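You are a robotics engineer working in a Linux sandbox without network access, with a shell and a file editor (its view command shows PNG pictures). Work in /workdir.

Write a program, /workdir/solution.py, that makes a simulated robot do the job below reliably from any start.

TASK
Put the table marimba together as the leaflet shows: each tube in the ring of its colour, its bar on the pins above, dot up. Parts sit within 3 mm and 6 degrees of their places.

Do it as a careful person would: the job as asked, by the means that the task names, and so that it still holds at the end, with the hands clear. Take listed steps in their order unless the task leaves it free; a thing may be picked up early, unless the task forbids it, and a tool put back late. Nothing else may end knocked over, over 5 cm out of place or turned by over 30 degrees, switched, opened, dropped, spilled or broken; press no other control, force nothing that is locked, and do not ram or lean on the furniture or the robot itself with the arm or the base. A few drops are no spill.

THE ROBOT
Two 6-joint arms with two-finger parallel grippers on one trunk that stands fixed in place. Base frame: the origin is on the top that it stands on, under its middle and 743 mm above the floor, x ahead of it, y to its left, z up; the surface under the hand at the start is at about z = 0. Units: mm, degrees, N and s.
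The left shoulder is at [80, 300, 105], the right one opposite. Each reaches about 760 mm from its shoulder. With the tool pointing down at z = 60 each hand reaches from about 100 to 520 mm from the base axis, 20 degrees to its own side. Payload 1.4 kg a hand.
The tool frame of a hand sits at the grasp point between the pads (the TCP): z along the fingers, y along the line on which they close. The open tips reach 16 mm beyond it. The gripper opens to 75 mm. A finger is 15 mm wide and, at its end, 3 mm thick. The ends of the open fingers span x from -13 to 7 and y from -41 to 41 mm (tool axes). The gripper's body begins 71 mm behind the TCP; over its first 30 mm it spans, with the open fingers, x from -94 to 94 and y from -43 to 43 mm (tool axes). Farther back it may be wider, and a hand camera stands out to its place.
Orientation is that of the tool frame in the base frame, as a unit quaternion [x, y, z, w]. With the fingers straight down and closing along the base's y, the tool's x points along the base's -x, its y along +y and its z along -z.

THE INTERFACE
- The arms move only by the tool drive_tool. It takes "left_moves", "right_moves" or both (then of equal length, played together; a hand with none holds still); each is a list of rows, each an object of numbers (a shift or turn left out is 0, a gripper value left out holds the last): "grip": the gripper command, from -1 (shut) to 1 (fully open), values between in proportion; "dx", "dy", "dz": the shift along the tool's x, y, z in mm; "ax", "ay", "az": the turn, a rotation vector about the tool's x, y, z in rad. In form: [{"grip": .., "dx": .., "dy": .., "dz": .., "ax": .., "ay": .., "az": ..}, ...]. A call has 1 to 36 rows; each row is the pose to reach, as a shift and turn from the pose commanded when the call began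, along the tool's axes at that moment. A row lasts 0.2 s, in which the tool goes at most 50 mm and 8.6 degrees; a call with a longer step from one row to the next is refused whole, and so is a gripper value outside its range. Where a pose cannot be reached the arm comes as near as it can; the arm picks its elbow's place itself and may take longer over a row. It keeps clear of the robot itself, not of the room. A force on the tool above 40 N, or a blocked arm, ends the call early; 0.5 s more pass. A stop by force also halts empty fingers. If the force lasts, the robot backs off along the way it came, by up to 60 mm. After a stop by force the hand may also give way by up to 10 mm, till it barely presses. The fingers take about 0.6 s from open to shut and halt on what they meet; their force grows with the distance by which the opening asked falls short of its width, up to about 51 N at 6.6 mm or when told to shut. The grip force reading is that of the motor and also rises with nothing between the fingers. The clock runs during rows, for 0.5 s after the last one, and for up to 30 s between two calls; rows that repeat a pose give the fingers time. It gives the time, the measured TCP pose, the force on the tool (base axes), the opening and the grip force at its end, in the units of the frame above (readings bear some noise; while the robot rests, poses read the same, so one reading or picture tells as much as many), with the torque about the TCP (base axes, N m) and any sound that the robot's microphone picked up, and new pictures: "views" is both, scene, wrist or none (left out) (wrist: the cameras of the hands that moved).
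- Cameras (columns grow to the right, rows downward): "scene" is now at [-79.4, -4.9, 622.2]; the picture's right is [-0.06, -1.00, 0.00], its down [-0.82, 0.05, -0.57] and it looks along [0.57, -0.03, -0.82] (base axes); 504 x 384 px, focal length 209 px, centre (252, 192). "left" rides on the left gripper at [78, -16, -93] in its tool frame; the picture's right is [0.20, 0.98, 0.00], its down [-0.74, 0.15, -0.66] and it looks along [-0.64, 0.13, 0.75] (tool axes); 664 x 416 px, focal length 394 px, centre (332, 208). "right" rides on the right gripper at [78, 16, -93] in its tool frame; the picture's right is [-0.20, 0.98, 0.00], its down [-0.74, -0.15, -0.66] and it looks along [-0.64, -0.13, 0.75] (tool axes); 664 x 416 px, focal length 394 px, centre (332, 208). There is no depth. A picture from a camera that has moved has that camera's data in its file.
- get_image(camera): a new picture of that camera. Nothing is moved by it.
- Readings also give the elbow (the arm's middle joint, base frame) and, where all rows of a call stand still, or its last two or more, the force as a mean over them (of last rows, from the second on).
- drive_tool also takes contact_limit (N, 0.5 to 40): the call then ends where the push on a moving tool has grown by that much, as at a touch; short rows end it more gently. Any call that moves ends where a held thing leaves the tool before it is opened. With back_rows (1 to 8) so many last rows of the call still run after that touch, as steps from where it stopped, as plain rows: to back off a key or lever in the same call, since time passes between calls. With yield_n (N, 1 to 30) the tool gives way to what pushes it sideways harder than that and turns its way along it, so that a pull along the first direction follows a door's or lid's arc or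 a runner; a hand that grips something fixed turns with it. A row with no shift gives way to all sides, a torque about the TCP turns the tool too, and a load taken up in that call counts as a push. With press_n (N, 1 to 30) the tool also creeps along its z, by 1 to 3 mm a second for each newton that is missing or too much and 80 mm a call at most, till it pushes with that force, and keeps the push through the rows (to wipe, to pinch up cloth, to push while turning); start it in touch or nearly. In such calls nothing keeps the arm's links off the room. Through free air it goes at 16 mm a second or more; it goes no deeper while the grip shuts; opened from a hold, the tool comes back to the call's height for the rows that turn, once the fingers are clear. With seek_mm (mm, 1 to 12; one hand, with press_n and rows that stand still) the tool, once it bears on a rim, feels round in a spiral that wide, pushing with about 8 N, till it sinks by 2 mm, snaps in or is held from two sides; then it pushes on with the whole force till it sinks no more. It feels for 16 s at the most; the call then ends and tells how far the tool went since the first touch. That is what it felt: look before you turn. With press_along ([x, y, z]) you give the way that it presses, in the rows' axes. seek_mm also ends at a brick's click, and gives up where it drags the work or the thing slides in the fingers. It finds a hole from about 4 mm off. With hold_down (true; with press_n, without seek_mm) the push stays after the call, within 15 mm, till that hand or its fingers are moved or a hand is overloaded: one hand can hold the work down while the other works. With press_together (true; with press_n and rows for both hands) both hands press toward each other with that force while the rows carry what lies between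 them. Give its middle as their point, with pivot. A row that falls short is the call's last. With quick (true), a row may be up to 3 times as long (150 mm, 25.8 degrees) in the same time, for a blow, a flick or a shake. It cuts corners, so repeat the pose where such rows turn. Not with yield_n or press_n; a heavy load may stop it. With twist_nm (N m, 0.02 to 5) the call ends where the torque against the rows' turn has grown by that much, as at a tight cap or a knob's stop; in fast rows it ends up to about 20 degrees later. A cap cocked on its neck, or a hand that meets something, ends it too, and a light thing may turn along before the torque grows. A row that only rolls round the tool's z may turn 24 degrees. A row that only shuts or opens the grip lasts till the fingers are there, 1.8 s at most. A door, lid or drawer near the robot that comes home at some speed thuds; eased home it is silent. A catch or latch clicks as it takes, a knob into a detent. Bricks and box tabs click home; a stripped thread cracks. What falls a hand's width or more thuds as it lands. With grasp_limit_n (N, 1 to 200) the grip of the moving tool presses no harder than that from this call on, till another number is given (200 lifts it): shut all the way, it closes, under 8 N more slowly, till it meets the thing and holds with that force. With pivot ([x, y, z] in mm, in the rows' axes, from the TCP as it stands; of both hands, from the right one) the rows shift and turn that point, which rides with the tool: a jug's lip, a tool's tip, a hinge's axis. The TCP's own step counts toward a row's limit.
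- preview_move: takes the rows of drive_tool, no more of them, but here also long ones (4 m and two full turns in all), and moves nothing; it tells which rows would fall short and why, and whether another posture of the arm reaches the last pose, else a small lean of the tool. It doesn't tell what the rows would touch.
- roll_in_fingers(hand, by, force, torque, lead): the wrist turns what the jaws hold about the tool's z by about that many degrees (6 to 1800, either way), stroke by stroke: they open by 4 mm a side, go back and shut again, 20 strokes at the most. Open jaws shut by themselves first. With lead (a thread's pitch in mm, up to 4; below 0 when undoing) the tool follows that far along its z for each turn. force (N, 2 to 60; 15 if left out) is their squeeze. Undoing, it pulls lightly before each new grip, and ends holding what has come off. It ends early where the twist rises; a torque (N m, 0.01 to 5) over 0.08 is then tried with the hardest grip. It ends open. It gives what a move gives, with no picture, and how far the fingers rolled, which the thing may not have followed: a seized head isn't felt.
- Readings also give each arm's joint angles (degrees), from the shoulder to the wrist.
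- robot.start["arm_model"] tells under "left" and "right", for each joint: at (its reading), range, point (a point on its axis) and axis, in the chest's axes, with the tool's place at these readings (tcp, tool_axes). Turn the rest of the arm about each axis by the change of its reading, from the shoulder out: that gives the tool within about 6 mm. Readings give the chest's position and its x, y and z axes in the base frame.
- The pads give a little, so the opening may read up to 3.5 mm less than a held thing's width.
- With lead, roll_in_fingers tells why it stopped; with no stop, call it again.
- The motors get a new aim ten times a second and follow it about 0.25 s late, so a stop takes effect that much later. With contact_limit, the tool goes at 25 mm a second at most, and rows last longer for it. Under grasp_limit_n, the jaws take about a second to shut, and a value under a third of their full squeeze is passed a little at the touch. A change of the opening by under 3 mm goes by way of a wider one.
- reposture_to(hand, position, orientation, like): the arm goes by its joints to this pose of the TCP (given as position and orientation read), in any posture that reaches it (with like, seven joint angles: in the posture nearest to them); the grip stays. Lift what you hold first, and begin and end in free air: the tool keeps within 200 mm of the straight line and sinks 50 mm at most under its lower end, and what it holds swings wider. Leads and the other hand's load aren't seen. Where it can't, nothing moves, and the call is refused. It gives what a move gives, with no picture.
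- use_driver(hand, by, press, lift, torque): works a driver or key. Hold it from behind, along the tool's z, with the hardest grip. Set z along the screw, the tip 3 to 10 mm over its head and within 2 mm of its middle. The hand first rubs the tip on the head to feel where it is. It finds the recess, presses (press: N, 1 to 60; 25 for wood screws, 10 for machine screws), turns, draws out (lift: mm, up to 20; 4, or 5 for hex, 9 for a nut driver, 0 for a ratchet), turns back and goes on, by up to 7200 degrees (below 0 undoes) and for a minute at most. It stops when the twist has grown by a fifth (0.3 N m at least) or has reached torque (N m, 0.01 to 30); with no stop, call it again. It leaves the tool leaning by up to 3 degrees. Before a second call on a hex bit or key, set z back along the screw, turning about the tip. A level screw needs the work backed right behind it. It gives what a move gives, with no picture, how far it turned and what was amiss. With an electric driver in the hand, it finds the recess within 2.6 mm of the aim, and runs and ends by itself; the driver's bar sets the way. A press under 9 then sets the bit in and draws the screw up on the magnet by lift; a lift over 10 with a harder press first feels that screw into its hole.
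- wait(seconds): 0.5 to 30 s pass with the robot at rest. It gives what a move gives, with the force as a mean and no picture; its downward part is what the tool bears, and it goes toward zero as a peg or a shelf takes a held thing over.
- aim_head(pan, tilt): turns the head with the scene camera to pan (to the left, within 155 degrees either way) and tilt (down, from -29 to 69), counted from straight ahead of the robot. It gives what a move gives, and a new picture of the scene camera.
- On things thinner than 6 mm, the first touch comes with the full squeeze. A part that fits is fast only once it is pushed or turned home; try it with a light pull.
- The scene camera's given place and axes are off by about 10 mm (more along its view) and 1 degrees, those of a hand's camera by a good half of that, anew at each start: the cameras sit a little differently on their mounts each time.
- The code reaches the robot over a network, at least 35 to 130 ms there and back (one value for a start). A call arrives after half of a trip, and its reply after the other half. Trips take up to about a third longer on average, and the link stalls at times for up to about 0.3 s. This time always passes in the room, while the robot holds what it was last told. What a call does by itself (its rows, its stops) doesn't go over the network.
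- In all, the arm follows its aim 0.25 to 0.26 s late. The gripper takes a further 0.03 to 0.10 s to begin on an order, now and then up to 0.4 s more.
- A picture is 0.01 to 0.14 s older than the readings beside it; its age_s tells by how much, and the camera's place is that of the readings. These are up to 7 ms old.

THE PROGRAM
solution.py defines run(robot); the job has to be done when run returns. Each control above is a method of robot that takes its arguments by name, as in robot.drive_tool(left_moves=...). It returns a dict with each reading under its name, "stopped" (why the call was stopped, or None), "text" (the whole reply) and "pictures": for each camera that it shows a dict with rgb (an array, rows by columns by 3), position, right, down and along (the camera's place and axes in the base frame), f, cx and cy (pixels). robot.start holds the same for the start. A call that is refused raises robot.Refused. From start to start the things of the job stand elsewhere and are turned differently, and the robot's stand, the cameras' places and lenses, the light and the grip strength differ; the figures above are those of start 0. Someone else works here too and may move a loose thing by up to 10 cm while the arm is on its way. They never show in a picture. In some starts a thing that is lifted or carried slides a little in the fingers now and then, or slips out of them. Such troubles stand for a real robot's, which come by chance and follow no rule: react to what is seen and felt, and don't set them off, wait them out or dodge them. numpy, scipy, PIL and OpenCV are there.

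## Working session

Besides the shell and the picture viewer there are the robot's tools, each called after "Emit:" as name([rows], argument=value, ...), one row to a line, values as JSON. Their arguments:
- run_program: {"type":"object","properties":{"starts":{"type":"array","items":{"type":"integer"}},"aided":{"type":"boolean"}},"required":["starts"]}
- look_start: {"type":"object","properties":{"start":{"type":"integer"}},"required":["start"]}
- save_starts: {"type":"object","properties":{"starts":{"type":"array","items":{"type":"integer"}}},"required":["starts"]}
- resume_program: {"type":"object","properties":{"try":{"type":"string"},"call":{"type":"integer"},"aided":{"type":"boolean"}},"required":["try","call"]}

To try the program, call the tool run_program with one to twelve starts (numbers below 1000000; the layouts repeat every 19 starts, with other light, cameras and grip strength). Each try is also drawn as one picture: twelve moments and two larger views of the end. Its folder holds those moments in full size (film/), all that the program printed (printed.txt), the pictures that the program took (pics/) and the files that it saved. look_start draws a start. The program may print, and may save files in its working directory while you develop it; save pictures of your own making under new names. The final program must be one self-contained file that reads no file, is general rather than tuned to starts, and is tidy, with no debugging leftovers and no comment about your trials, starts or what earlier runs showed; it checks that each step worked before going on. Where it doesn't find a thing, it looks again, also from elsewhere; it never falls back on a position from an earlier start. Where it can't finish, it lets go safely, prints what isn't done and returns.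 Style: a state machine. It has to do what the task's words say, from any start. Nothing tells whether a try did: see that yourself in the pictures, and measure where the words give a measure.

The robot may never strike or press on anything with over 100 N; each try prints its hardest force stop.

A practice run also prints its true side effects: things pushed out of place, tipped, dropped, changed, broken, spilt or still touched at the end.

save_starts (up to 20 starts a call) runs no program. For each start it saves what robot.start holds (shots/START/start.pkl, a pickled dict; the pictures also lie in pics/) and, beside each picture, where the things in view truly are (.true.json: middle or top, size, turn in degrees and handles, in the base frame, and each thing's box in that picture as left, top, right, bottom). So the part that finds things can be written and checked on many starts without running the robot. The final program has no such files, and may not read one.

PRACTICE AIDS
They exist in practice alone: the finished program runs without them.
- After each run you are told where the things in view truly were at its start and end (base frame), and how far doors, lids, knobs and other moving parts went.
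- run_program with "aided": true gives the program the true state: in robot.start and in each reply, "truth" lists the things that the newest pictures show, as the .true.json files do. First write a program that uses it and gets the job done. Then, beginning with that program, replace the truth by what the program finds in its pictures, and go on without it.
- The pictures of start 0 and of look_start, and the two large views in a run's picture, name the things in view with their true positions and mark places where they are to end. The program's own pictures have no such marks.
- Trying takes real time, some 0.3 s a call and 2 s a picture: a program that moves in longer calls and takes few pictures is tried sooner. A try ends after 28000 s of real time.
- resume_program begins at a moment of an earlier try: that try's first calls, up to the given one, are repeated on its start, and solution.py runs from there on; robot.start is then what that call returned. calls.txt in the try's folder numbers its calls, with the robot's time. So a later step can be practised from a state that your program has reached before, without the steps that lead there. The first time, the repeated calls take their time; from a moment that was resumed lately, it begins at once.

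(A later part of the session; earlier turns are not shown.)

View /workdir/runs/002_start1/pics/000_scene.png

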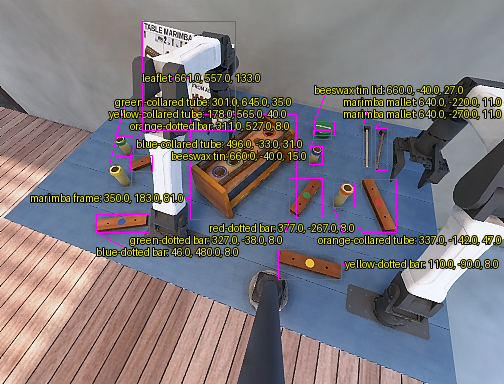

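```bash
cd /workdir; python3 -c "
import json,pickle
for i in range(19):
    t=json.load(open(f'shots/{i}/pics/000_scene.true.json'))
    s=pickle.load(open(f'shots/{i}/start.pkl','rb'))
    print('== start',i, s['head pan, tilt'], s['pictures']['scene']['position'], s['pictures']['scene']['f'], s['pictures']['left']['f'], s['left_position'], s['right_position'])
    seen={}
    for c in ['scene','left','right']:
        for x in json.load(open(f'shots/{i}/pics/000_{c}.true.json'))['things']:
            seen[(x['name'],tuple(x['centre']))]=x
    for x in seen.values():
        print('   ',x['name'],x['centre'],x['size'],x['yaw'],x['tilt'], [k for k in x if k not in ('name','centre','size','yaw','tilt','foot_top_z','box')])
"
```

```text
== start 0 [-3.5, 55.0] [-79.4  -4.9 622.2] 208.6 393.8 [396.4, 295.8, 121.7] [397.3, -295.9, 125.0]
    marimba frame [446.0, -158.0, 81.0] [328.0, 170.0, 162.0] -176.0 0 []
    red-collared tube [357.0, 382.0, 53.0] [36.0, 36.0, 106.0] 31.0 0 []
    red-dotted bar [499.0, -381.0, 8.0] [36.0, 190.0, 15.0] -178.0 0 []
    orange-dotted bar [373.0, 74.0, 8.0] [36.0, 179.0, 15.0] 47.0 0 []
    yellow-collared tube [96.0, 148.0, 40.0] [36.0, 36.0, 79.0] 60.0 0 []
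    yellow-dotted bar [136.0, -136.0, 8.0] [36.0, 168.0, 15.0] 49.0 0 []
    green-collared tube [222.0, 273.0, 35.0] [36.0, 36.0, 70.0] -114.0 0 []
    green-dotted bar [352.0, -369.0, 8.0] [36.0, 157.0, 15.0] 160.0 0 []
    blue-dotted bar [144.0, 1.0, 8.0] [36.0, 146.0, 15.0] -70.0 0 []
    leaflet [636.0, 218.0, 133.0] [420.0, 193.0, 265.0] -88.0 0 []
    beeswax tin lid [660.0, -340.0, 27.0] [81.0, 81.0, 10.0] -90.0 0 []
    beeswax tin [660.0, -340.0, 15.0] [72.0, 72.0, 30.0] -90.0 0 []
    marimba mallet [640.0, -520.0, 11.0] [26.0, 221.0, 22.0] -86.0 0 []
    marimba mallet [640.0, -570.0, 11.0] [26.0, 221.0, 22.0] -95.0 0 []
== start 1 [18.9, 57.5] [-86.6  25.2 618.8] 217.5 393.8 [396.5, 295.5, 123.5] [397.8, -295.9, 120.6]
    marimba frame [350.0, 183.0, 81.0] [328.0, 170.0, 162.0] 156.0 0 []
    red-collared tube [453.0, 498.0, 53.0] [36.0, 36.0, 106.0] 18.0 0 []
    red-dotted bar [377.0, -267.0, 8.0] [36.0, 190.0, 15.0] -66.0 0 []
    orange-collared tube [337.0, -142.0, 47.0] [36.0, 36.0, 94.0] 50.0 0 []
    orange-dotted bar [311.0, 527.0, 8.0] [36.0, 179.0, 15.0] -131.0 0 []
    yellow-collared tube [178.0, 565.0, 40.0] [36.0, 36.0, 79.0] 121.0 0 []
    yellow-dotted bar [110.0, -90.0, 8.0] [36.0, 168.0, 15.0] 4.0 0 []
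    green-collared tube [301.0, 645.0, 35.0] [36.0, 36.0, 70.0] -113.0 0 []
    green-dotted bar [327.0, -38.0, 8.0] [36.0, 157.0, 15.0] -108.0 0 []
    blue-collared tube [496.0, -33.0, 31.0] [36.0, 36.0, 62.0] 75.0 0 []
    blue-dotted bar [46.0, 480.0, 8.0] [36.0, 146.0, 15.0] 27.0 0 []
    marimba mallet [640.0, -270.0, 11.0] [26.0, 221.0, 22.0] -95.0 0 []
    marimba mallet [640.0, -220.0, 11.0] [26.0, 221.0, 22.0] -86.0 0 []
    leaflet [661.0, 557.0, 133.0] [420.0, 193.0, 265.0] -98.0 0 []
    beeswax tin lid [660.0, -40.0, 27.0] [81.0, 81.0, 10.0] -90.0 0 []
    beeswax tin [660.0, -40.0, 15.0] [72.0, 72.0, 30.0] -90.0 0 []
== start 2 [-4.4, 62.6] [-89.7  -5.4 612.2] 205.2 393.8 [397.3, 295.3, 126.1] [392.3, -295.6, 126.2]
    marimba frame [336.0, -14.0, 81.0] [328.0, 170.0, 162.0] -89.0 0 []
    red-collared tube [205.0, 0.0, 53.0] [36.0, 36.0, 106.0] -118.0 0 []
    red-dotted bar [117.0, -102.0, 8.0] [36.0, 190.0, 15.0] -20.0 0 []
    orange-collared tube [252.0, -574.0, 47.0] [36.0, 36.0, 94.0] -155.0 0 []
    orange-dotted bar [393.0, 202.0, 8.0] [36.0, 179.0, 15.0] 94.0 0 []
    yellow-collared tube [367.0, 266.0, 40.0] [36.0, 36.0, 79.0] 55.0 0 []
    yellow-dotted bar [344.0, -408.0, 8.0] [36.0, 168.0, 15.0] 14.0 0 []
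    green-collared tube [196.0, 261.0, 35.0] [36.0, 36.0, 70.0] 130.0 0 []
    green-dotted bar [482.0, -271.0, 8.0] [36.0, 157.0, 15.0] -131.0 0 []
    blue-dotted bar [323.0, 469.0, 8.0] [36.0, 146.0, 15.0] 50.0 0 []
    leaflet [632.0, 389.0, 133.0] [420.0, 193.0, 265.0] -90.0 0 []
    beeswax tin lid [660.0, -240.0, 27.0] [81.0, 81.0, 10.0] -90.0 0 []
    beeswax tin [660.0, -240.0, 15.0] [72.0, 72.0, 30.0] -90.0 0 []
    marimba mallet [640.0, -420.0, 11.0] [26.0, 221.0, 22.0] -86.0 0 []
    marimba mallet [640.0, -470.0, 11.0] [26.0, 221.0, 22.0] -95.0 0 []
== start 3 [23.0, 60.5] [-92.4  28.6 614.8] 217.0 393.8 [396.5, 295.8, 124.3] [396.9, -295.4, 121.1]
    marimba frame [289.0, 115.0, 81.0] [328.0, 170.0, 162.0] 89.0 0 []
    red-collared tube [58.0, 574.0, 53.0] [36.0, 36.0, 106.0] 97.0 0 []
    red-dotted bar [415.0, -96.0, 8.0] [36.0, 190.0, 15.0] 91.0 0 []
    orange-collared tube [467.0, -1.0, 47.0] [36.0, 36.0, 94.0] -105.0 0 []
    orange-dotted bar [226.0, 362.0, 8.0] [36.0, 179.0, 15.0] 73.0 0 []
    yellow-collared tube [393.0, 337.0, 40.0] [36.0, 36.0, 79.0] 75.0 0 []
    yellow-dotted bar [79.0, -142.0, 8.0] [36.0, 168.0, 15.0] 53.0 0 []
    green-collared tube [210.0, 525.0, 35.0] [36.0, 36.0, 70.0] 150.0 0 []
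    green-dotted bar [347.0, -293.0, 8.0] [36.0, 157.0, 15.0] 103.0 0 []
    blue-collared tube [274.0, -145.0, 31.0] [36.0, 36.0, 62.0] -158.0 0 []
    blue-dotted bar [320.0, 525.0, 8.0] [36.0, 146.0, 15.0] -24.0 0 []
    leaflet [676.0, 394.0, 133.0] [420.0, 193.0, 265.0] -91.0 0 []
    marimba mallet [640.0, -270.0, 11.0] [26.0, 221.0, 22.0] -95.0 0 []
    marimba mallet [640.0, -220.0, 11.0] [26.0, 221.0, 22.0] -86.0 0 []
    beeswax tin lid [660.0, -40.0, 27.0] [81.0, 81.0, 10.0] -90.0 0 []
    beeswax tin [660.0, -40.0, 15.0] [72.0, 72.0, 30.0] -90.0 0 []
== start 4 [-9.7, 50.8] [-75.4 -14.5 628.4] 219.2 393.8 [396.6, 296.0, 121.1] [166.4, -539.6, 123.8]
    marimba frame [513.0, -133.0, 81.0] [328.0, 170.0, 162.0] 179.0 0 []
    red-collared tube [277.0, 189.0, 53.0] [36.0, 36.0, 106.0] 33.0 0 []
    red-dotted bar [491.0, -361.0, 8.0] [36.0, 190.0, 15.0] -83.0 0 []
    orange-collared tube [244.0, -486.0, 47.0] [36.0, 36.0, 94.0] -27.0 0 []
    orange-dotted bar [374.0, 122.0, 8.0] [36.0, 179.0, 15.0] -10.0 0 []
    yellow-collared tube [293.0, 278.0, 40.0] [36.0, 36.0, 79.0] 16.0 0 []
    yellow-dotted bar [250.0, -291.0, 8.0] [36.0, 168.0, 15.0] 62.0 0 []
    green-collared tube [364.0, 254.0, 35.0] [36.0, 36.0, 70.0] -75.0 0 []
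    green-dotted bar [430.0, -525.0, 8.0] [36.0, 157.0, 15.0] -178.0 0 []
    blue-collared tube [323.0, -506.0, 31.0] [36.0, 36.0, 62.0] -83.0 0 []
    blue-dotted bar [148.0, -90.0, 8.0] [36.0, 146.0, 15.0] 146.0 0 []
    leaflet [632.0, 273.0, 133.0] [420.0, 193.0, 265.0] -96.0 0 []
== start 5 [12.8, 53.9] [-79.9  18.3 623.8] 248.6 393.8 [396.7, 295.5, 126.7] [396.6, -295.8, 127.1]
    marimba frame [292.0, 183.0, 81.0] [328.0, 170.0, 162.0] -91.0 0 []
    red-collared tube [426.0, 381.0, 53.0] [36.0, 36.0, 106.0] -103.0 0 []
    red-dotted bar [482.0, -89.0, 8.0] [36.0, 190.0, 15.0] 125.0 0 []
    orange-collared tube [245.0, -70.0, 47.0] [36.0, 36.0, 94.0] -93.0 0 []
    orange-dotted bar [417.0, 708.0, 8.0] [36.0, 179.0, 15.0] -104.0 0 []
    yellow-collared tube [362.0, 409.0, 40.0] [36.0, 36.0, 79.0] -53.0 0 []
    yellow-dotted bar [203.0, -226.0, 8.0] [36.0, 168.0, 15.0] 106.0 0 []
    green-collared tube [576.0, 237.0, 35.0] [36.0, 36.0, 70.0] 164.0 0 []
    green-dotted bar [503.0, 102.0, 8.0] [36.0, 157.0, 15.0] -160.0 0 []
    blue-collared tube [426.0, -272.0, 31.0] [36.0, 36.0, 62.0] -71.0 0 []
    blue-dotted bar [335.0, 494.0, 8.0] [36.0, 146.0, 15.0] -110.0 0 []
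    marimba mallet [640.0, -270.0, 11.0] [26.0, 221.0, 22.0] -95.0 0 []
    marimba mallet [640.0, -220.0, 11.0] [26.0, 221.0, 22.0] -86.0 0 []
    leaflet [682.0, 544.0, 133.0] [420.0, 193.0, 265.0] -83.0 0 []
    beeswax tin lid [660.0, -40.0, 27.0] [81.0, 81.0, 10.0] -90.0 0 []
    beeswax tin [660.0, -40.0, 15.0] [72.0, 72.0, 30.0] -90.0 0 []
== start 6 [3.6, 57.7] [-82.9   4.8 618.5] 231.3 393.8 [397.1, 295.1, 121.7] [397.2, -295.5, 124.9]
    marimba frame [329.0, 47.0, 81.0] [328.0, 170.0, 162.0] 177.0 0 []
    red-collared tube [95.0, 151.0, 53.0] [36.0, 36.0, 106.0] 128.0 0 []
    red-dotted bar [298.0, -287.0, 8.0] [36.0, 190.0, 15.0] 102.0 0 []
    orange-collared tube [496.0, -119.0, 47.0] [36.0, 36.0, 94.0] 76.0 0 []
    orange-dotted bar [273.0, 201.0, 8.0] [36.0, 179.0, 15.0] -88.0 0 []
    yellow-collared tube [164.0, 428.0, 40.0] [36.0, 36.0, 79.0] 80.0 0 []
    yellow-dotted bar [254.0, -393.0, 8.0] [36.0, 168.0, 15.0] -90.0 0 []
    green-collared tube [532.0, 194.0, 35.0] [36.0, 36.0, 70.0] -152.0 0 []
    green-dotted bar [258.0, -151.0, 8.0] [36.0, 157.0, 15.0] 1.0 0 []
    blue-collared tube [358.0, -105.0, 31.0] [36.0, 36.0, 62.0] 92.0 0 []
    blue-dotted bar [269.0, 332.0, 8.0] [36.0, 146.0, 15.0] 70.0 0 []
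    beeswax tin lid [660.0, -240.0, 27.0] [81.0, 81.0, 10.0] -90.0 0 []
    leaflet [685.0, 334.0, 133.0] [420.0, 193.0, 265.0] -86.0 0 []
    beeswax tin [660.0, -240.0, 15.0] [72.0, 72.0, 30.0] -90.0 0 []
    marimba mallet [640.0, -420.0, 11.0] [26.0, 221.0, 22.0] -86.0 0 []
    marimba mallet [640.0, -470.0, 11.0] [26.0, 221.0, 22.0] -95.0 0 []
== start 7 [-2.6, 55.0] [-79.4  -3.7 622.2] 189.1 393.8 [396.5, 295.3, 124.5] [393.7, -296.0, 127.9]
    marimba frame [306.0, 0.0, 81.0] [328.0, 170.0, 162.0] 104.0 0 []
    red-collared tube [468.0, 258.0, 53.0] [36.0, 36.0, 106.0] 166.0 0 []
    red-dotted bar [498.0, -1.0, 8.0] [36.0, 190.0, 15.0] -171.0 0 []
    orange-dotted bar [302.0, 238.0, 8.0] [36.0, 179.0, 15.0] -90.0 0 []
    yellow-collared tube [482.0, 376.0, 40.0] [36.0, 36.0, 79.0] -102.0 0 []
    yellow-dotted bar [423.0, -359.0, 8.0] [36.0, 168.0, 15.0] -75.0 0 []
    green-dotted bar [77.0, -161.0, 8.0] [36.0, 157.0, 15.0] 86.0 0 []
    blue-collared tube [278.0, -257.0, 31.0] [36.0, 36.0, 62.0] 34.0 0 []
    blue-dotted bar [310.0, 353.0, 8.0] [36.0, 146.0, 15.0] 80.0 0 []
    leaflet [663.0, 294.0, 133.0] [420.0, 193.0, 265.0] -86.0 0 []
    beeswax tin lid [660.0, -240.0, 27.0] [81.0, 81.0, 10.0] -90.0 0 []
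    beeswax tin [660.0, -240.0, 15.0] [72.0, 72.0, 30.0] -90.0 0 []
    marimba mallet [640.0, -420.0, 11.0] [26.0, 221.0, 22.0] -86.0 0 []
    marimba mallet [640.0, -470.0, 11.0] [26.0, 221.0, 22.0] -95.0 0 []
== start 8 [13.8, 53.1] [-79.3  19.8 624.9] 239.3 393.8 [161.0, 542.1, 133.9] [396.2, -296.0, 125.1]
    marimba frame [531.0, 205.0, 81.0] [328.0, 170.0, 162.0] 3.0 0 []
    red-collared tube [346.0, 352.0, 53.0] [36.0, 36.0, 106.0] 92.0 0 []
    red-dotted bar [137.0, -13.0, 8.0] [36.0, 190.0, 15.0] 168.0 0 []
    orange-collared tube [325.0, 94.0, 47.0] [36.0, 36.0, 94.0] 2.0 0 []
    orange-dotted bar [375.0, 503.0, 8.0] [36.0, 179.0, 15.0] 172.0 0 []
    yellow-collared tube [140.0, 391.0, 40.0] [36.0, 36.0, 79.0] -146.0 0 []
    yellow-dotted bar [232.0, -160.0, 8.0] [36.0, 168.0, 15.0] 165.0 0 []
    green-collared tube [484.0, 539.0, 35.0] [36.0, 36.0, 70.0] 178.0 0 []
    green-dotted bar [192.0, 230.0, 8.0] [36.0, 157.0, 15.0] -30.0 0 []
    blue-collared tube [390.0, 33.0, 31.0] [36.0, 36.0, 62.0] -160.0 0 []
    blue-dotted bar [268.0, 611.0, 8.0] [36.0, 146.0, 15.0] 21.0 0 []
    marimba mallet [640.0, -270.0, 11.0] [26.0, 221.0, 22.0] -95.0 0 []
    marimba mallet [640.0, -220.0, 11.0] [26.0, 221.0, 22.0] -86.0 0 []
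    beeswax tin lid [660.0, -40.0, 27.0] [81.0, 81.0, 10.0] -90.0 0 []
    beeswax tin [660.0, -40.0, 15.0] [72.0, 72.0, 30.0] -90.0 0 []
== start 9 [6.2, 57.2] [-82.5   8.4 619.2] 215.9 393.8 [396.9, 295.8, 122.1] [392.4, -295.8, 125.9]
    marimba frame [251.0, 77.0, 81.0] [328.0, 170.0, 162.0] 175.0 0 []
    red-dotted bar [377.0, -227.0, 8.0] [36.0, 190.0, 15.0] 79.0 0 []
    orange-collared tube [143.0, -86.0, 47.0] [36.0, 36.0, 94.0] -134.0 0 []
    orange-dotted bar [242.0, 222.0, 8.0] [36.0, 179.0, 15.0] -97.0 0 []
    yellow-collared tube [121.0, 524.0, 40.0] [36.0, 36.0, 79.0] -112.0 0 []
    yellow-dotted bar [342.0, -351.0, 8.0] [36.0, 168.0, 15.0] -107.0 0 []
    green-dotted bar [190.0, -367.0, 8.0] [36.0, 157.0, 15.0] -3.0 0 []
    blue-collared tube [379.0, -473.0, 31.0] [36.0, 36.0, 62.0] -62.0 0 []
    blue-dotted bar [269.0, 335.0, 8.0] [36.0, 146.0, 15.0] 61.0 0 []
    leaflet [602.0, 420.0, 133.0] [420.0, 193.0, 265.0] -99.0 0 []
    beeswax tin lid [610.0, -190.0, 27.0] [81.0, 81.0, 10.0] -90.0 0 []
    beeswax tin [610.0, -190.0, 15.0] [72.0, 72.0, 30.0] -90.0 0 []
    marimba mallet [590.0, -370.0, 11.0] [26.0, 221.0, 22.0] -86.0 0 []
    marimba mallet [590.0, -420.0, 11.0] [26.0, 221.0, 22.0] -95.0 0 []
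== start 10 [11.0, 56.9] [-83.1  15.  619.6] 207.7 393.8 [198.6, 526.2, 133.5] [396.9, -296.2, 132.3]
    marimba frame [333.0, 160.0, 81.0] [328.0, 170.0, 162.0] -177.0 0 []
    red-collared tube [481.0, 545.0, 53.0] [36.0, 36.0, 106.0] -132.0 0 []
    red-dotted bar [155.0, -138.0, 8.0] [36.0, 190.0, 15.0] 36.0 0 []
    orange-collared tube [481.0, -146.0, 47.0] [36.0, 36.0, 94.0] -9.0 0 []
    orange-dotted bar [311.0, 513.0, 8.0] [36.0, 179.0, 15.0] 139.0 0 []
    yellow-collared tube [354.0, 663.0, 40.0] [36.0, 36.0, 79.0] 108.0 0 []
    yellow-dotted bar [413.0, -350.0, 8.0] [36.0, 168.0, 15.0] 90.0 0 []
    green-collared tube [158.0, 440.0, 35.0] [36.0, 36.0, 70.0] -68.0 0 []
    green-dotted bar [160.0, 24.0, 8.0] [36.0, 157.0, 15.0] 84.0 0 []
    blue-collared tube [400.0, -59.0, 31.0] [36.0, 36.0, 62.0] -169.0 0 []
    blue-dotted bar [371.0, 354.0, 8.0] [36.0, 146.0, 15.0] -134.0 0 []
    marimba mallet [640.0, -270.0, 11.0] [26.0, 221.0, 22.0] -95.0 0 []
    marimba mallet [640.0, -220.0, 11.0] [26.0, 221.0, 22.0] -86.0 0 []
    beeswax tin lid [660.0, -40.0, 27.0] [81.0, 81.0, 10.0] -90.0 0 []
    beeswax tin [660.0, -40.0, 15.0] [72.0, 72.0, 30.0] -90.0 0 []
== start 11 [5.6, 60.5] [-86.9   7.3 614.8] 218.1 393.8 [396.1, 295.6, 132.5] [394.2, -295.5, 132.5]
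    marimba frame [319.0, 69.0, 81.0] [328.0, 170.0, 162.0] -102.0 0 []
    red-dotted bar [520.0, -28.0, 8.0] [36.0, 190.0, 15.0] -25.0 0 []
    orange-collared tube [323.0, -231.0, 47.0] [36.0, 36.0, 94.0] 118.0 0 []
    orange-dotted bar [446.0, 364.0, 8.0] [36.0, 179.0, 15.0] -93.0 0 []
    yellow-collared tube [165.0, 269.0, 40.0] [36.0, 36.0, 79.0] 25.0 0 []
    yellow-dotted bar [77.0, -134.0, 8.0] [36.0, 168.0, 15.0] -41.0 0 []
    green-collared tube [284.0, 300.0, 35.0] [36.0, 36.0, 70.0] 70.0 0 []
    green-dotted bar [287.0, -147.0, 8.0] [36.0, 157.0, 15.0] -86.0 0 []
    blue-collared tube [203.0, -376.0, 31.0] [36.0, 36.0, 62.0] 105.0 0 []
    blue-dotted bar [155.0, 440.0, 8.0] [36.0, 146.0, 15.0] -176.0 0 []
    leaflet [685.0, 422.0, 133.0] [420.0, 193.0, 265.0] -85.0 0 []
    marimba mallet [640.0, -320.0, 11.0] [26.0, 221.0, 22.0] -86.0 0 []
    beeswax tin lid [660.0, -140.0, 27.0] [81.0, 81.0, 10.0] -90.0 0 []
    beeswax tin [660.0, -140.0, 15.0] [72.0, 72.0, 30.0] -90.0 0 []
    marimba mallet [640.0, -370.0, 11.0] [26.0, 221.0, 22.0] -95.0 0 []
== start 12 [13.7, 54.1] [-80.6  19.4 623.5] 193.3 393.8 [397.6, 295.2, 121.6] [396.0, -296.0, 125.0]
    marimba frame [290.0, 153.0, 81.0] [328.0, 170.0, 162.0] -1.0 0 []
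    red-collared tube [357.0, 622.0, 53.0] [36.0, 36.0, 106.0] 51.0 0 []
    red-dotted bar [414.0, -325.0, 8.0] [36.0, 190.0, 15.0] 63.0 0 []
    orange-collared tube [210.0, -115.0, 47.0] [36.0, 36.0, 94.0] 16.0 0 []
    orange-dotted bar [356.0, 342.0, 8.0] [36.0, 179.0, 15.0] -32.0 0 []
    yellow-dotted bar [555.0, 4.0, 8.0] [36.0, 168.0, 15.0] -160.0 0 []
    green-collared tube [162.0, 308.0, 35.0] [36.0, 36.0, 70.0] -55.0 0 []
    green-dotted bar [400.0, -53.0, 8.0] [36.0, 157.0, 15.0] -94.0 0 []
    blue-collared tube [369.0, -153.0, 31.0] [36.0, 36.0, 62.0] 13.0 0 []
    blue-dotted bar [303.0, 716.0, 8.0] [36.0, 146.0, 15.0] -113.0 0 []
    marimba mallet [640.0, -270.0, 11.0] [26.0, 221.0, 22.0] -95.0 0 []
    marimba mallet [640.0, -220.0, 11.0] [26.0, 221.0, 22.0] -86.0 0 []
    leaflet [620.0, 567.0, 133.0] [420.0, 193.0, 265.0] -87.0 0 []
    beeswax tin lid [660.0, -40.0, 27.0] [81.0, 81.0, 10.0] -90.0 0 []
    beeswax tin [660.0, -40.0, 15.0] [72.0, 72.0, 30.0] -90.0 0 []
== start 13 [-4.7, 60.3] [-86.5  -6.  615.1] 203.1 393.8 [398.0, 295.6, 113.9] [397.6, -295.3, 124.4]
    marimba frame [247.0, 30.0, 81.0] [328.0, 170.0, 162.0] -9.0 0 []
    red-collared tube [365.0, 400.0, 53.0] [36.0, 36.0, 106.0] 86.0 0 []
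    red-dotted bar [535.0, -109.0, 8.0] [36.0, 190.0, 15.0] 115.0 0 []
    orange-collared tube [425.0, -266.0, 47.0] [36.0, 36.0, 94.0] -131.0 0 []
    orange-dotted bar [330.0, 210.0, 8.0] [36.0, 179.0, 15.0] -78.0 0 []
    yellow-collared tube [220.0, 337.0, 40.0] [36.0, 36.0, 79.0] -40.0 0 []
    yellow-dotted bar [228.0, -559.0, 8.0] [36.0, 168.0, 15.0] 59.0 0 []
    green-collared tube [289.0, 336.0, 35.0] [36.0, 36.0, 70.0] 23.0 0 []
    green-dotted bar [239.0, -240.0, 8.0] [36.0, 157.0, 15.0] -7.0 0 []
    blue-dotted bar [240.0, 491.0, 8.0] [36.0, 146.0, 15.0] -57.0 0 []
    leaflet [602.0, 269.0, 133.0] [420.0, 193.0, 265.0] -99.0 0 []
    beeswax tin lid [660.0, -240.0, 27.0] [81.0, 81.0, 10.0] -90.0 0 []
    beeswax tin [660.0, -240.0, 15.0] [72.0, 72.0, 30.0] -90.0 0 []
    marimba mallet [640.0, -420.0, 11.0] [26.0, 221.0, 22.0] -86.0 0 []
== start 14 [-3.3, 50.1] [-73.5  -4.9 629.4] 197.4 393.8 [397.2, 295.4, 120.8] [397.0, -295.7, 124.3]
    marimba frame [450.0, -81.0, 81.0] [328.0, 170.0, 162.0] 176.0 0 []
    red-dotted bar [247.0, -302.0, 8.0] [36.0, 190.0, 15.0] 102.0 0 []
    orange-collared tube [413.0, -404.0, 47.0] [36.0, 36.0, 94.0] -155.0 0 []
    orange-dotted bar [154.0, 173.0, 8.0] [36.0, 179.0, 15.0] 17.0 0 []
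    yellow-collared tube [359.0, 458.0, 40.0] [36.0, 36.0, 79.0] -138.0 0 []
    yellow-dotted bar [171.0, -121.0, 8.0] [36.0, 168.0, 15.0] -148.0 0 []
    green-collared tube [192.0, 307.0, 35.0] [36.0, 36.0, 70.0] -160.0 0 []
    green-dotted bar [519.0, -250.0, 8.0] [36.0, 157.0, 15.0] 107.0 0 []
    blue-dotted bar [321.0, 324.0, 8.0] [36.0, 146.0, 15.0] 95.0 0 []
    leaflet [576.0, 350.0, 133.0] [420.0, 193.0, 265.0] -92.0 0 []
    beeswax tin lid [660.0, -240.0, 27.0] [81.0, 81.0, 10.0] -90.0 0 []
    beeswax tin [660.0, -240.0, 15.0] [72.0, 72.0, 30.0] -90.0 0 []
    marimba mallet [640.0, -420.0, 11.0] [26.0, 221.0, 22.0] -86.0 0 []
    marimba mallet [640.0, -470.0, 11.0] [26.0, 221.0, 22.0] -95.0 0 []
== start 15 [-3.7, 55.7] [-80.2  -5.2 621.3] 211.1 393.8 [397.2, 295.7, 121.5] [398.1, -295.2, 124.2]
    marimba frame [260.0, -42.0, 81.0] [328.0, 170.0, 162.0] -44.0 0 []
    red-collared tube [173.0, 200.0, 53.0] [36.0, 36.0, 106.0] -57.0 0 []
    red-dotted bar [400.0, -547.0, 8.0] [36.0, 190.0, 15.0] -55.0 0 []
    orange-collared tube [163.0, -512.0, 47.0] [36.0, 36.0, 94.0] -130.0 0 []
    orange-dotted bar [442.0, 234.0, 8.0] [36.0, 179.0, 15.0] -103.0 0 []
    yellow-collared tube [252.0, 228.0, 40.0] [36.0, 36.0, 79.0] 75.0 0 []
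    yellow-dotted bar [253.0, -343.0, 8.0] [36.0, 168.0, 15.0] -89.0 0 []
    green-collared tube [305.0, 400.0, 35.0] [36.0, 36.0, 70.0] -22.0 0 []
    green-dotted bar [493.0, -217.0, 8.0] [36.0, 157.0, 15.0] 13.0 0 []
    blue-dotted bar [324.0, 511.0, 8.0] [36.0, 146.0, 15.0] -143.0 0 []
    beeswax tin lid [660.0, -240.0, 27.0] [81.0, 81.0, 10.0] -90.0 0 []
    leaflet [682.0, 219.0, 133.0] [420.0, 193.0, 265.0] -93.0 0 []
    beeswax tin [660.0, -240.0, 15.0] [72.0, 72.0, 30.0] -90.0 0 []
    marimba mallet [640.0, -420.0, 11.0] [26.0, 221.0, 22.0] -86.0 0 []
== start 16 [-9.1, 54.6] [-79.7 -12.8 622.9] 256.9 393.8 [396.7, 295.8, 111.7] [396.7, -295.8, 124.5]
    marimba frame [528.0, -8.0, 81.0] [328.0, 170.0, 162.0] 0.0 0 []
    red-collared tube [282.0, 59.0, 53.0] [36.0, 36.0, 106.0] 115.0 0 []
    red-dotted bar [257.0, -324.0, 8.0] [36.0, 190.0, 15.0] -87.0 0 []
    orange-collared tube [323.0, -136.0, 47.0] [36.0, 36.0, 94.0] 1.0 0 []
    orange-dotted bar [181.0, 189.0, 8.0] [36.0, 179.0, 15.0] -121.0 0 []
    yellow-collared tube [496.0, 444.0, 40.0] [36.0, 36.0, 79.0] -179.0 0 []
    yellow-dotted bar [199.0, -485.0, 8.0] [36.0, 168.0, 15.0] 38.0 0 []
    green-collared tube [356.0, 180.0, 35.0] [36.0, 36.0, 70.0] 89.0 0 []
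    green-dotted bar [149.0, -104.0, 8.0] [36.0, 157.0, 15.0] -92.0 0 []
    blue-collared tube [500.0, -204.0, 31.0] [36.0, 36.0, 62.0] -26.0 0 []
    blue-dotted bar [283.0, 335.0, 8.0] [36.0, 146.0, 15.0] -103.0 0 []
    leaflet [674.0, 327.0, 133.0] [420.0, 193.0, 265.0] -82.0 0 []
    beeswax tin lid [660.0, -240.0, 27.0] [81.0, 81.0, 10.0] -90.0 0 []
    beeswax tin [660.0, -240.0, 15.0] [72.0, 72.0, 30.0] -90.0 0 []
    marimba mallet [640.0, -420.0, 11.0] [26.0, 221.0, 22.0] -86.0 0 []
    marimba mallet [640.0, -470.0, 11.0] [26.0, 221.0, 22.0] -95.0 0 []
== start 17 [17.2, 63.7] [-94.2  20.4 610.8] 211.7 393.8 [160.9, 542.0, 130.3] [397.2, -295.8, 124.4]
    marimba frame [391.0, 192.0, 81.0] [328.0, 170.0, 162.0] -127.0 0 []
    red-collared tube [728.0, 461.0, 53.0] [36.0, 36.0, 106.0] 108.0 0 []
    red-dotted bar [117.0, 120.0, 8.0] [36.0, 190.0, 15.0] 55.0 0 []
    orange-collared tube [121.0, -121.0, 47.0] [36.0, 36.0, 94.0] -32.0 0 []
    orange-dotted bar [528.0, 370.0, 8.0] [36.0, 179.0, 15.0] -129.0 0 []
    yellow-collared tube [534.0, 508.0, 40.0] [36.0, 36.0, 79.0] -49.0 0 []
    yellow-dotted bar [315.0, -115.0, 8.0] [36.0, 168.0, 15.0] 179.0 0 []
    green-collared tube [342.0, 411.0, 35.0] [36.0, 36.0, 70.0] 74.0 0 []
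    green-dotted bar [233.0, 322.0, 8.0] [36.0, 157.0, 15.0] -40.0 0 []
    blue-collared tube [-91.0, -60.0, 31.0] [36.0, 36.0, 62.0] 111.0 0 []
    blue-dotted bar [428.0, 563.0, 8.0] [36.0, 146.0, 15.0] 2.0 0 []
    beeswax tin lid [438.0, -212.0, 27.0] [81.0, 81.0, 10.0] -135.0 0 []
    beeswax tin [438.0, -212.0, 15.0] [72.0, 72.0, 30.0] -135.0 0 []
    marimba mallet [297.0, -326.0, 11.0] [26.0, 221.0, 22.0] -131.0 0 []
    marimba mallet [262.0, -361.0, 11.0] [26.0, 221.0, 22.0] -140.0 0 []
== start 18 [-3.7, 58.2] [-83.5  -4.9 617.9] 215.5 393.8 [397.2, 295.9, 120.7] [397.1, -295.6, 123.8]
    marimba frame [320.0, -10.0, 81.0] [328.0, 170.0, 162.0] -2.0 0 []
    red-collared tube [265.0, 365.0, 53.0] [36.0, 36.0, 106.0] -106.0 0 []
    red-dotted bar [387.0, -203.0, 8.0] [36.0, 190.0, 15.0] 110.0 0 []
    orange-collared tube [377.0, -449.0, 47.0] [36.0, 36.0, 94.0] 74.0 0 []
    orange-dotted bar [173.0, 183.0, 8.0] [36.0, 179.0, 15.0] 113.0 0 []
    yellow-collared tube [346.0, 402.0, 40.0] [36.0, 36.0, 79.0] 73.0 0 []
    yellow-dotted bar [233.0, -365.0, 8.0] [36.0, 168.0, 15.0] 104.0 0 []
    green-collared tube [452.0, 464.0, 35.0] [36.0, 36.0, 70.0] -80.0 0 []
    green-dotted bar [292.0, -523.0, 8.0] [36.0, 157.0, 15.0] -87.0 0 []
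    blue-collared tube [253.0, -192.0, 31.0] [36.0, 36.0, 62.0] -23.0 0 []
    blue-dotted bar [433.0, 252.0, 8.0] [36.0, 146.0, 15.0] -80.0 0 []
    leaflet [654.0, 297.0, 133.0] [420.0, 193.0, 265.0] -89.0 0 []
    beeswax tin lid [660.0, -240.0, 27.0] [81.0, 81.0, 10.0] -90.0 0 []
    beeswax tin [660.0, -240.0, 15.0] [72.0, 72.0, 30.0] -90.0 0 []
    marimba mallet [640.0, -420.0, 11.0] [26.0, 221.0, 22.0] -86.0 0 []
    marimba mallet [640.0, -470.0, 11.0] [26.0, 221.0, 22.0] -95.0 0 []
```

```bash
cd /workdir; mkdir -p dev view; cat > dev/mont.py <<'E'
import pickle,cv2,numpy as np,sys
def load(i): return pickle.load(open(f'/workdir/shots/{i}/start.pkl','rb'))
if __name__=='__main__':
    for k,grp in enumerate([range(0,6),range(6,12),range(12,19)]):
        ims=[]
        for i in grp:
            im=load(i)['pictures']['scene']['rgb'][:,:,::-1].copy()
            cv2.putText(im,str(i),(5,25),0,0.9,(0,0,255),2)
            ims.append(im)
        while len(ims)%3: ims.append(ims[0]*0)
        m=np.vstack([np.hstack(ims[j:j+3]) for j in range(0,len(ims),3)])
        cv2.imwrite(f'/workdir/view/scenes{k}.png',m)
E
python3 dev/mont.py; pip list 2>/dev/null; python3 -c "import cv2,scipy,numpy;print(cv2.__version__,scipy.__version__,numpy.__version__)"; which gcc g++ cc
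```

```text
4.12.0 1.16.1 2.3.5which: no gcc in (/usr/local/sbin:/usr/local/bin:/usr/sbin:/usr/bin:/sbin:/bin)
which: no g++ in (/usr/local/sbin:/usr/local/bin:/usr/sbin:/usr/bin:/sbin:/bin)
which: no cc in (/usr/local/sbin:/usr/local/bin:/usr/sbin:/usr/bin:/sbin:/bin)
```

View /workdir/view/scenes0.png

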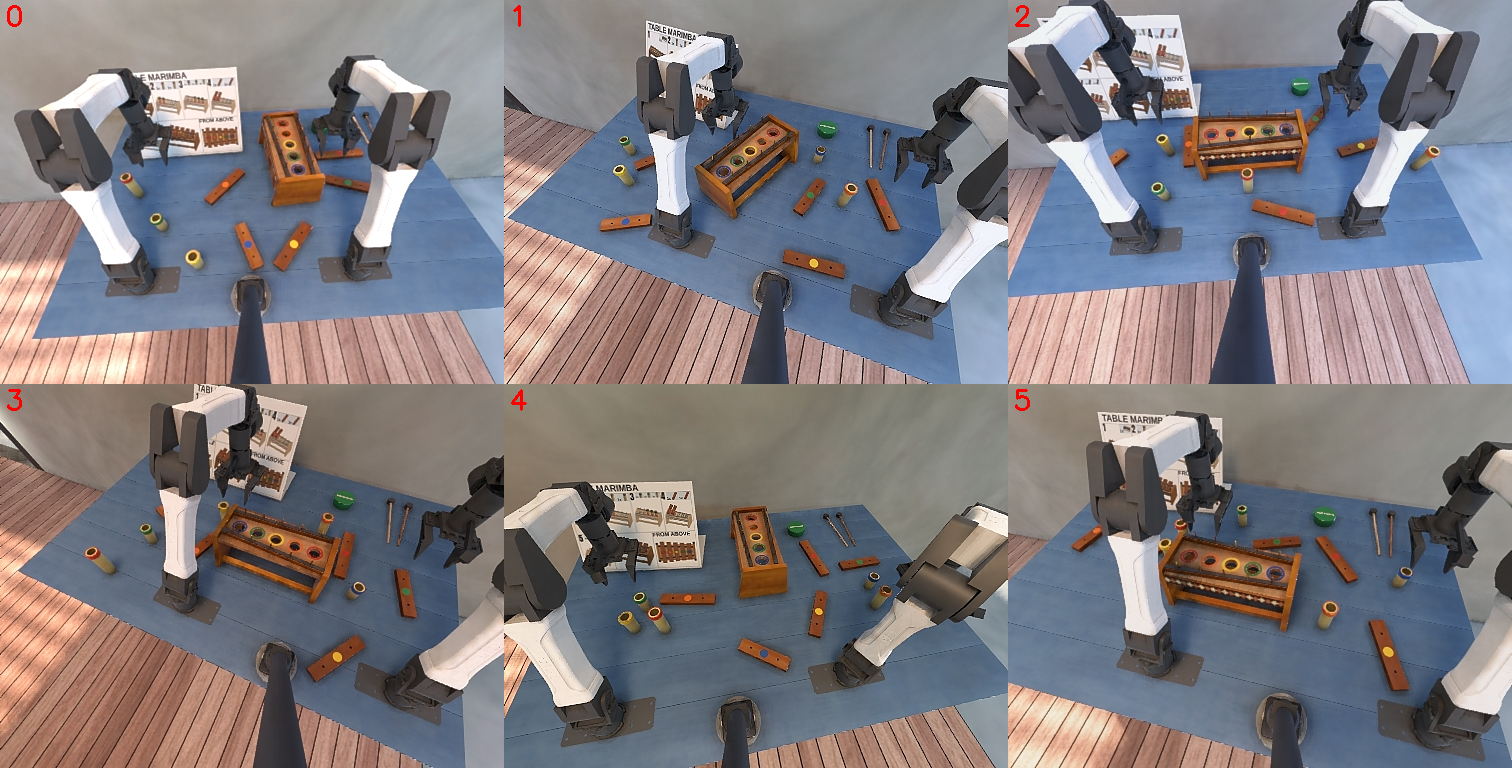

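View /workdir/view/scenes1.png

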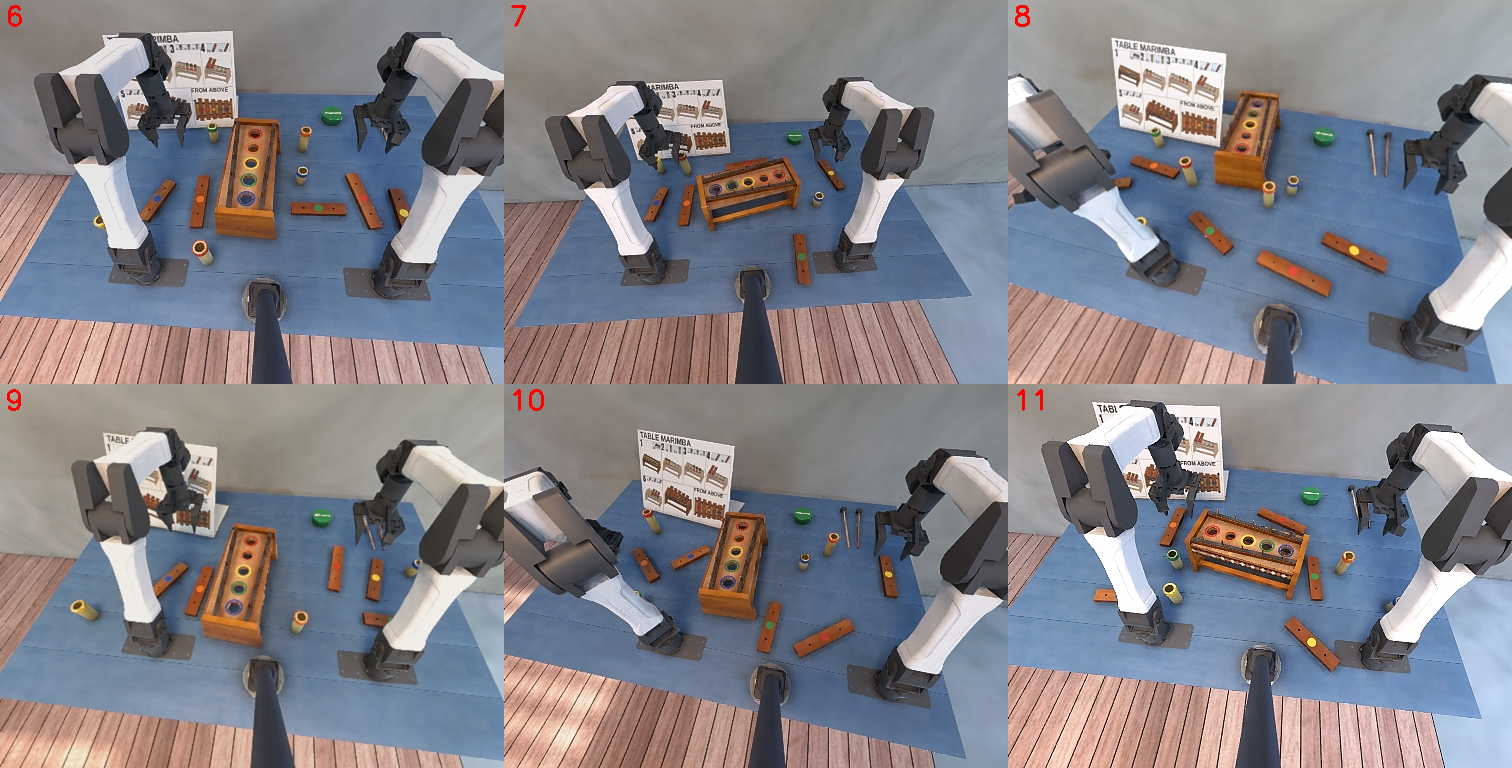

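View /workdir/view/scenes2.png

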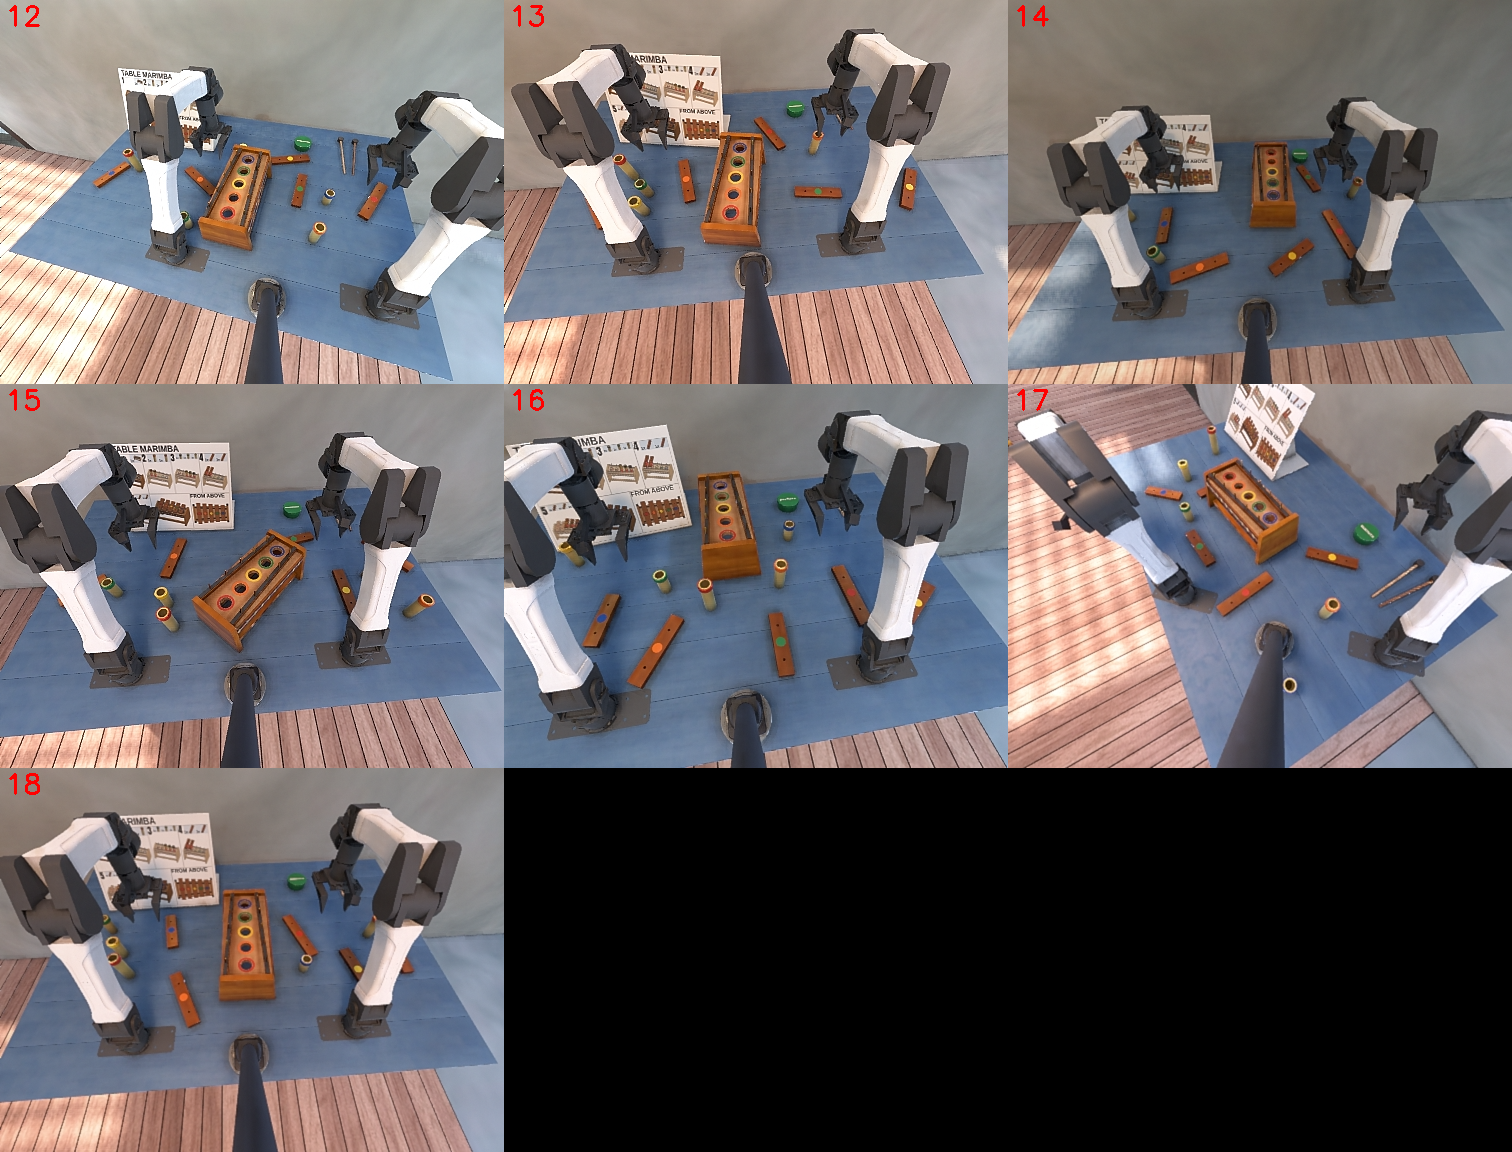

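```bash
cd /workdir; cat > dev/base.py <<'E'
import numpy as np, pickle, time
from scipy.spatial.transform import Rotation as Rot
def down(yaw=0., pitch=0.):
    # tool pointing down; yaw about base z; pitch>0 tips the fingers forward
    R0=np.array([[-1,0,0],[0,1,0],[0,0,-1.]])
    return Rot.from_euler('z',yaw,degrees=True).as_matrix()@Rot.from_euler('y',-pitch,degrees=True).as_matrix()@R0
LOG=[]
class Arm:
    def __init__(s,robot,side):
        s.robot=robot; s.side=side; s.read(robot.start); s.cp=s.p.copy(); s.cR=s.R.copy()
    def read(s,r):
        s.r=r; s.p=np.array(r[s.side+'_position']); s.R=Rot.from_quat(r[s.side+'_orientation']).as_matrix()
        s.q=np.array(r[s.side+'_joint angles']); s.f=np.array(r[s.side+'_contact_force']); s.w=r[s.side+'_gripper_width']
    def rows(s,p,R,step=40,turn=7,grip=None,hold=0):
        d=s.cR.T@(np.array(p,float)-s.cp); a=Rot.from_matrix(s.cR.T@R).as_rotvec()
        n=max(1,int(np.ceil(max(np.linalg.norm(d)/step,np.degrees(np.linalg.norm(a))/turn))))
        rows=[]
        for t in list(np.arange(1,n+1)/n)+[1]*hold:
            row=dict(zip(['dx','dy','dz','ax','ay','az'],map(float,np.r_[d*t,a*t])))
            if grip is not None: row['grip']=grip
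            rows.append(row)
        return rows
    def move(s,p,R=None,step=40,turn=7,grip=None,hold=0,views='none',quiet=False,**kw):
        R=s.cR if R is None else R
        r=s.robot.drive_tool(**{s.side+'_moves':s.rows(p,R,step,turn,grip,hold)},views=views,**kw)
        s.cp=np.array(p,float); s.cR=R; s.read(r); s.note(r,quiet); return r
    def note(s,r,quiet=False):
        LOG.append(dict(side=s.side,cp=s.cp.copy(),cR=s.cR.copy(),r=r))
        if not quiet: print(s.side,'t',r['time'],'cmd',s.cp.round(1),'err',(s.p-s.cp).round(1),np.degrees(Rot.from_matrix(s.R@s.cR.T).as_rotvec()).round(2),'f',s.f,'q',s.q,'w',s.w,r['stopped'] or '')
    def repo(s,p,R,**kw):
        r=s.robot.reposture_to(hand=s.side,position=list(map(float,p)),orientation=list(map(float,Rot.from_matrix(R).as_quat())),**kw)
        s.cp=np.array(p,float); s.cR=R; s.read(r); s.note(r); return r
def save(name='log.pkl'):
    pickle.dump(LOG,open(name,'wb'))
E
cat > dev/e1.py <<'E'
def run(robot):
    L=Arm(robot,'left'); Rr=Arm(robot,'right')
    print(robot.start.keys()); print(robot.start.get('truth'))
    r=robot.preview_move(left_moves=[dict(dz=-100),dict(dx=-500,dz=-100)]); print(r)
    r=L.move(L.cp+[0,0,100]); print(r['text'], r.keys())
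    r=L.repo([330,250,260],down(0,0)); print(r['text'])
    L.move([400,230,220],down(0,25),views='wrist')
    L.move([400,230,280],down(0,30),views='wrist')
    L.move([460,300,200],down(0,25),views='wrist')
    L.move([460,150,200],down(0,25),views='wrist')
    Rr.move([350,-290,260],down(0,0))
    r=Rr.move([420,-160,280],down(0,-20),views='wrist'); print(r['text']); print(r.get('truth'))
    Rr.move([446,-160,250],down(0,-35),views='wrist')
    Rr.move([446,-160,220],down(0,0),views='wrist')
    Rr.move([446,-160,220],down(90,0),views='wrist')
    Rr.move([446,-260,200],down(90,10),views='wrist')
    Rr.move([446,-160,280],down(90,-20),views='wrist')
    r=robot.aim_head(pan=0,tilt=45); print(r['text'])
    save()
E
cat dev/base.py dev/e1.py > solution.py
```

```text
(no output)
```

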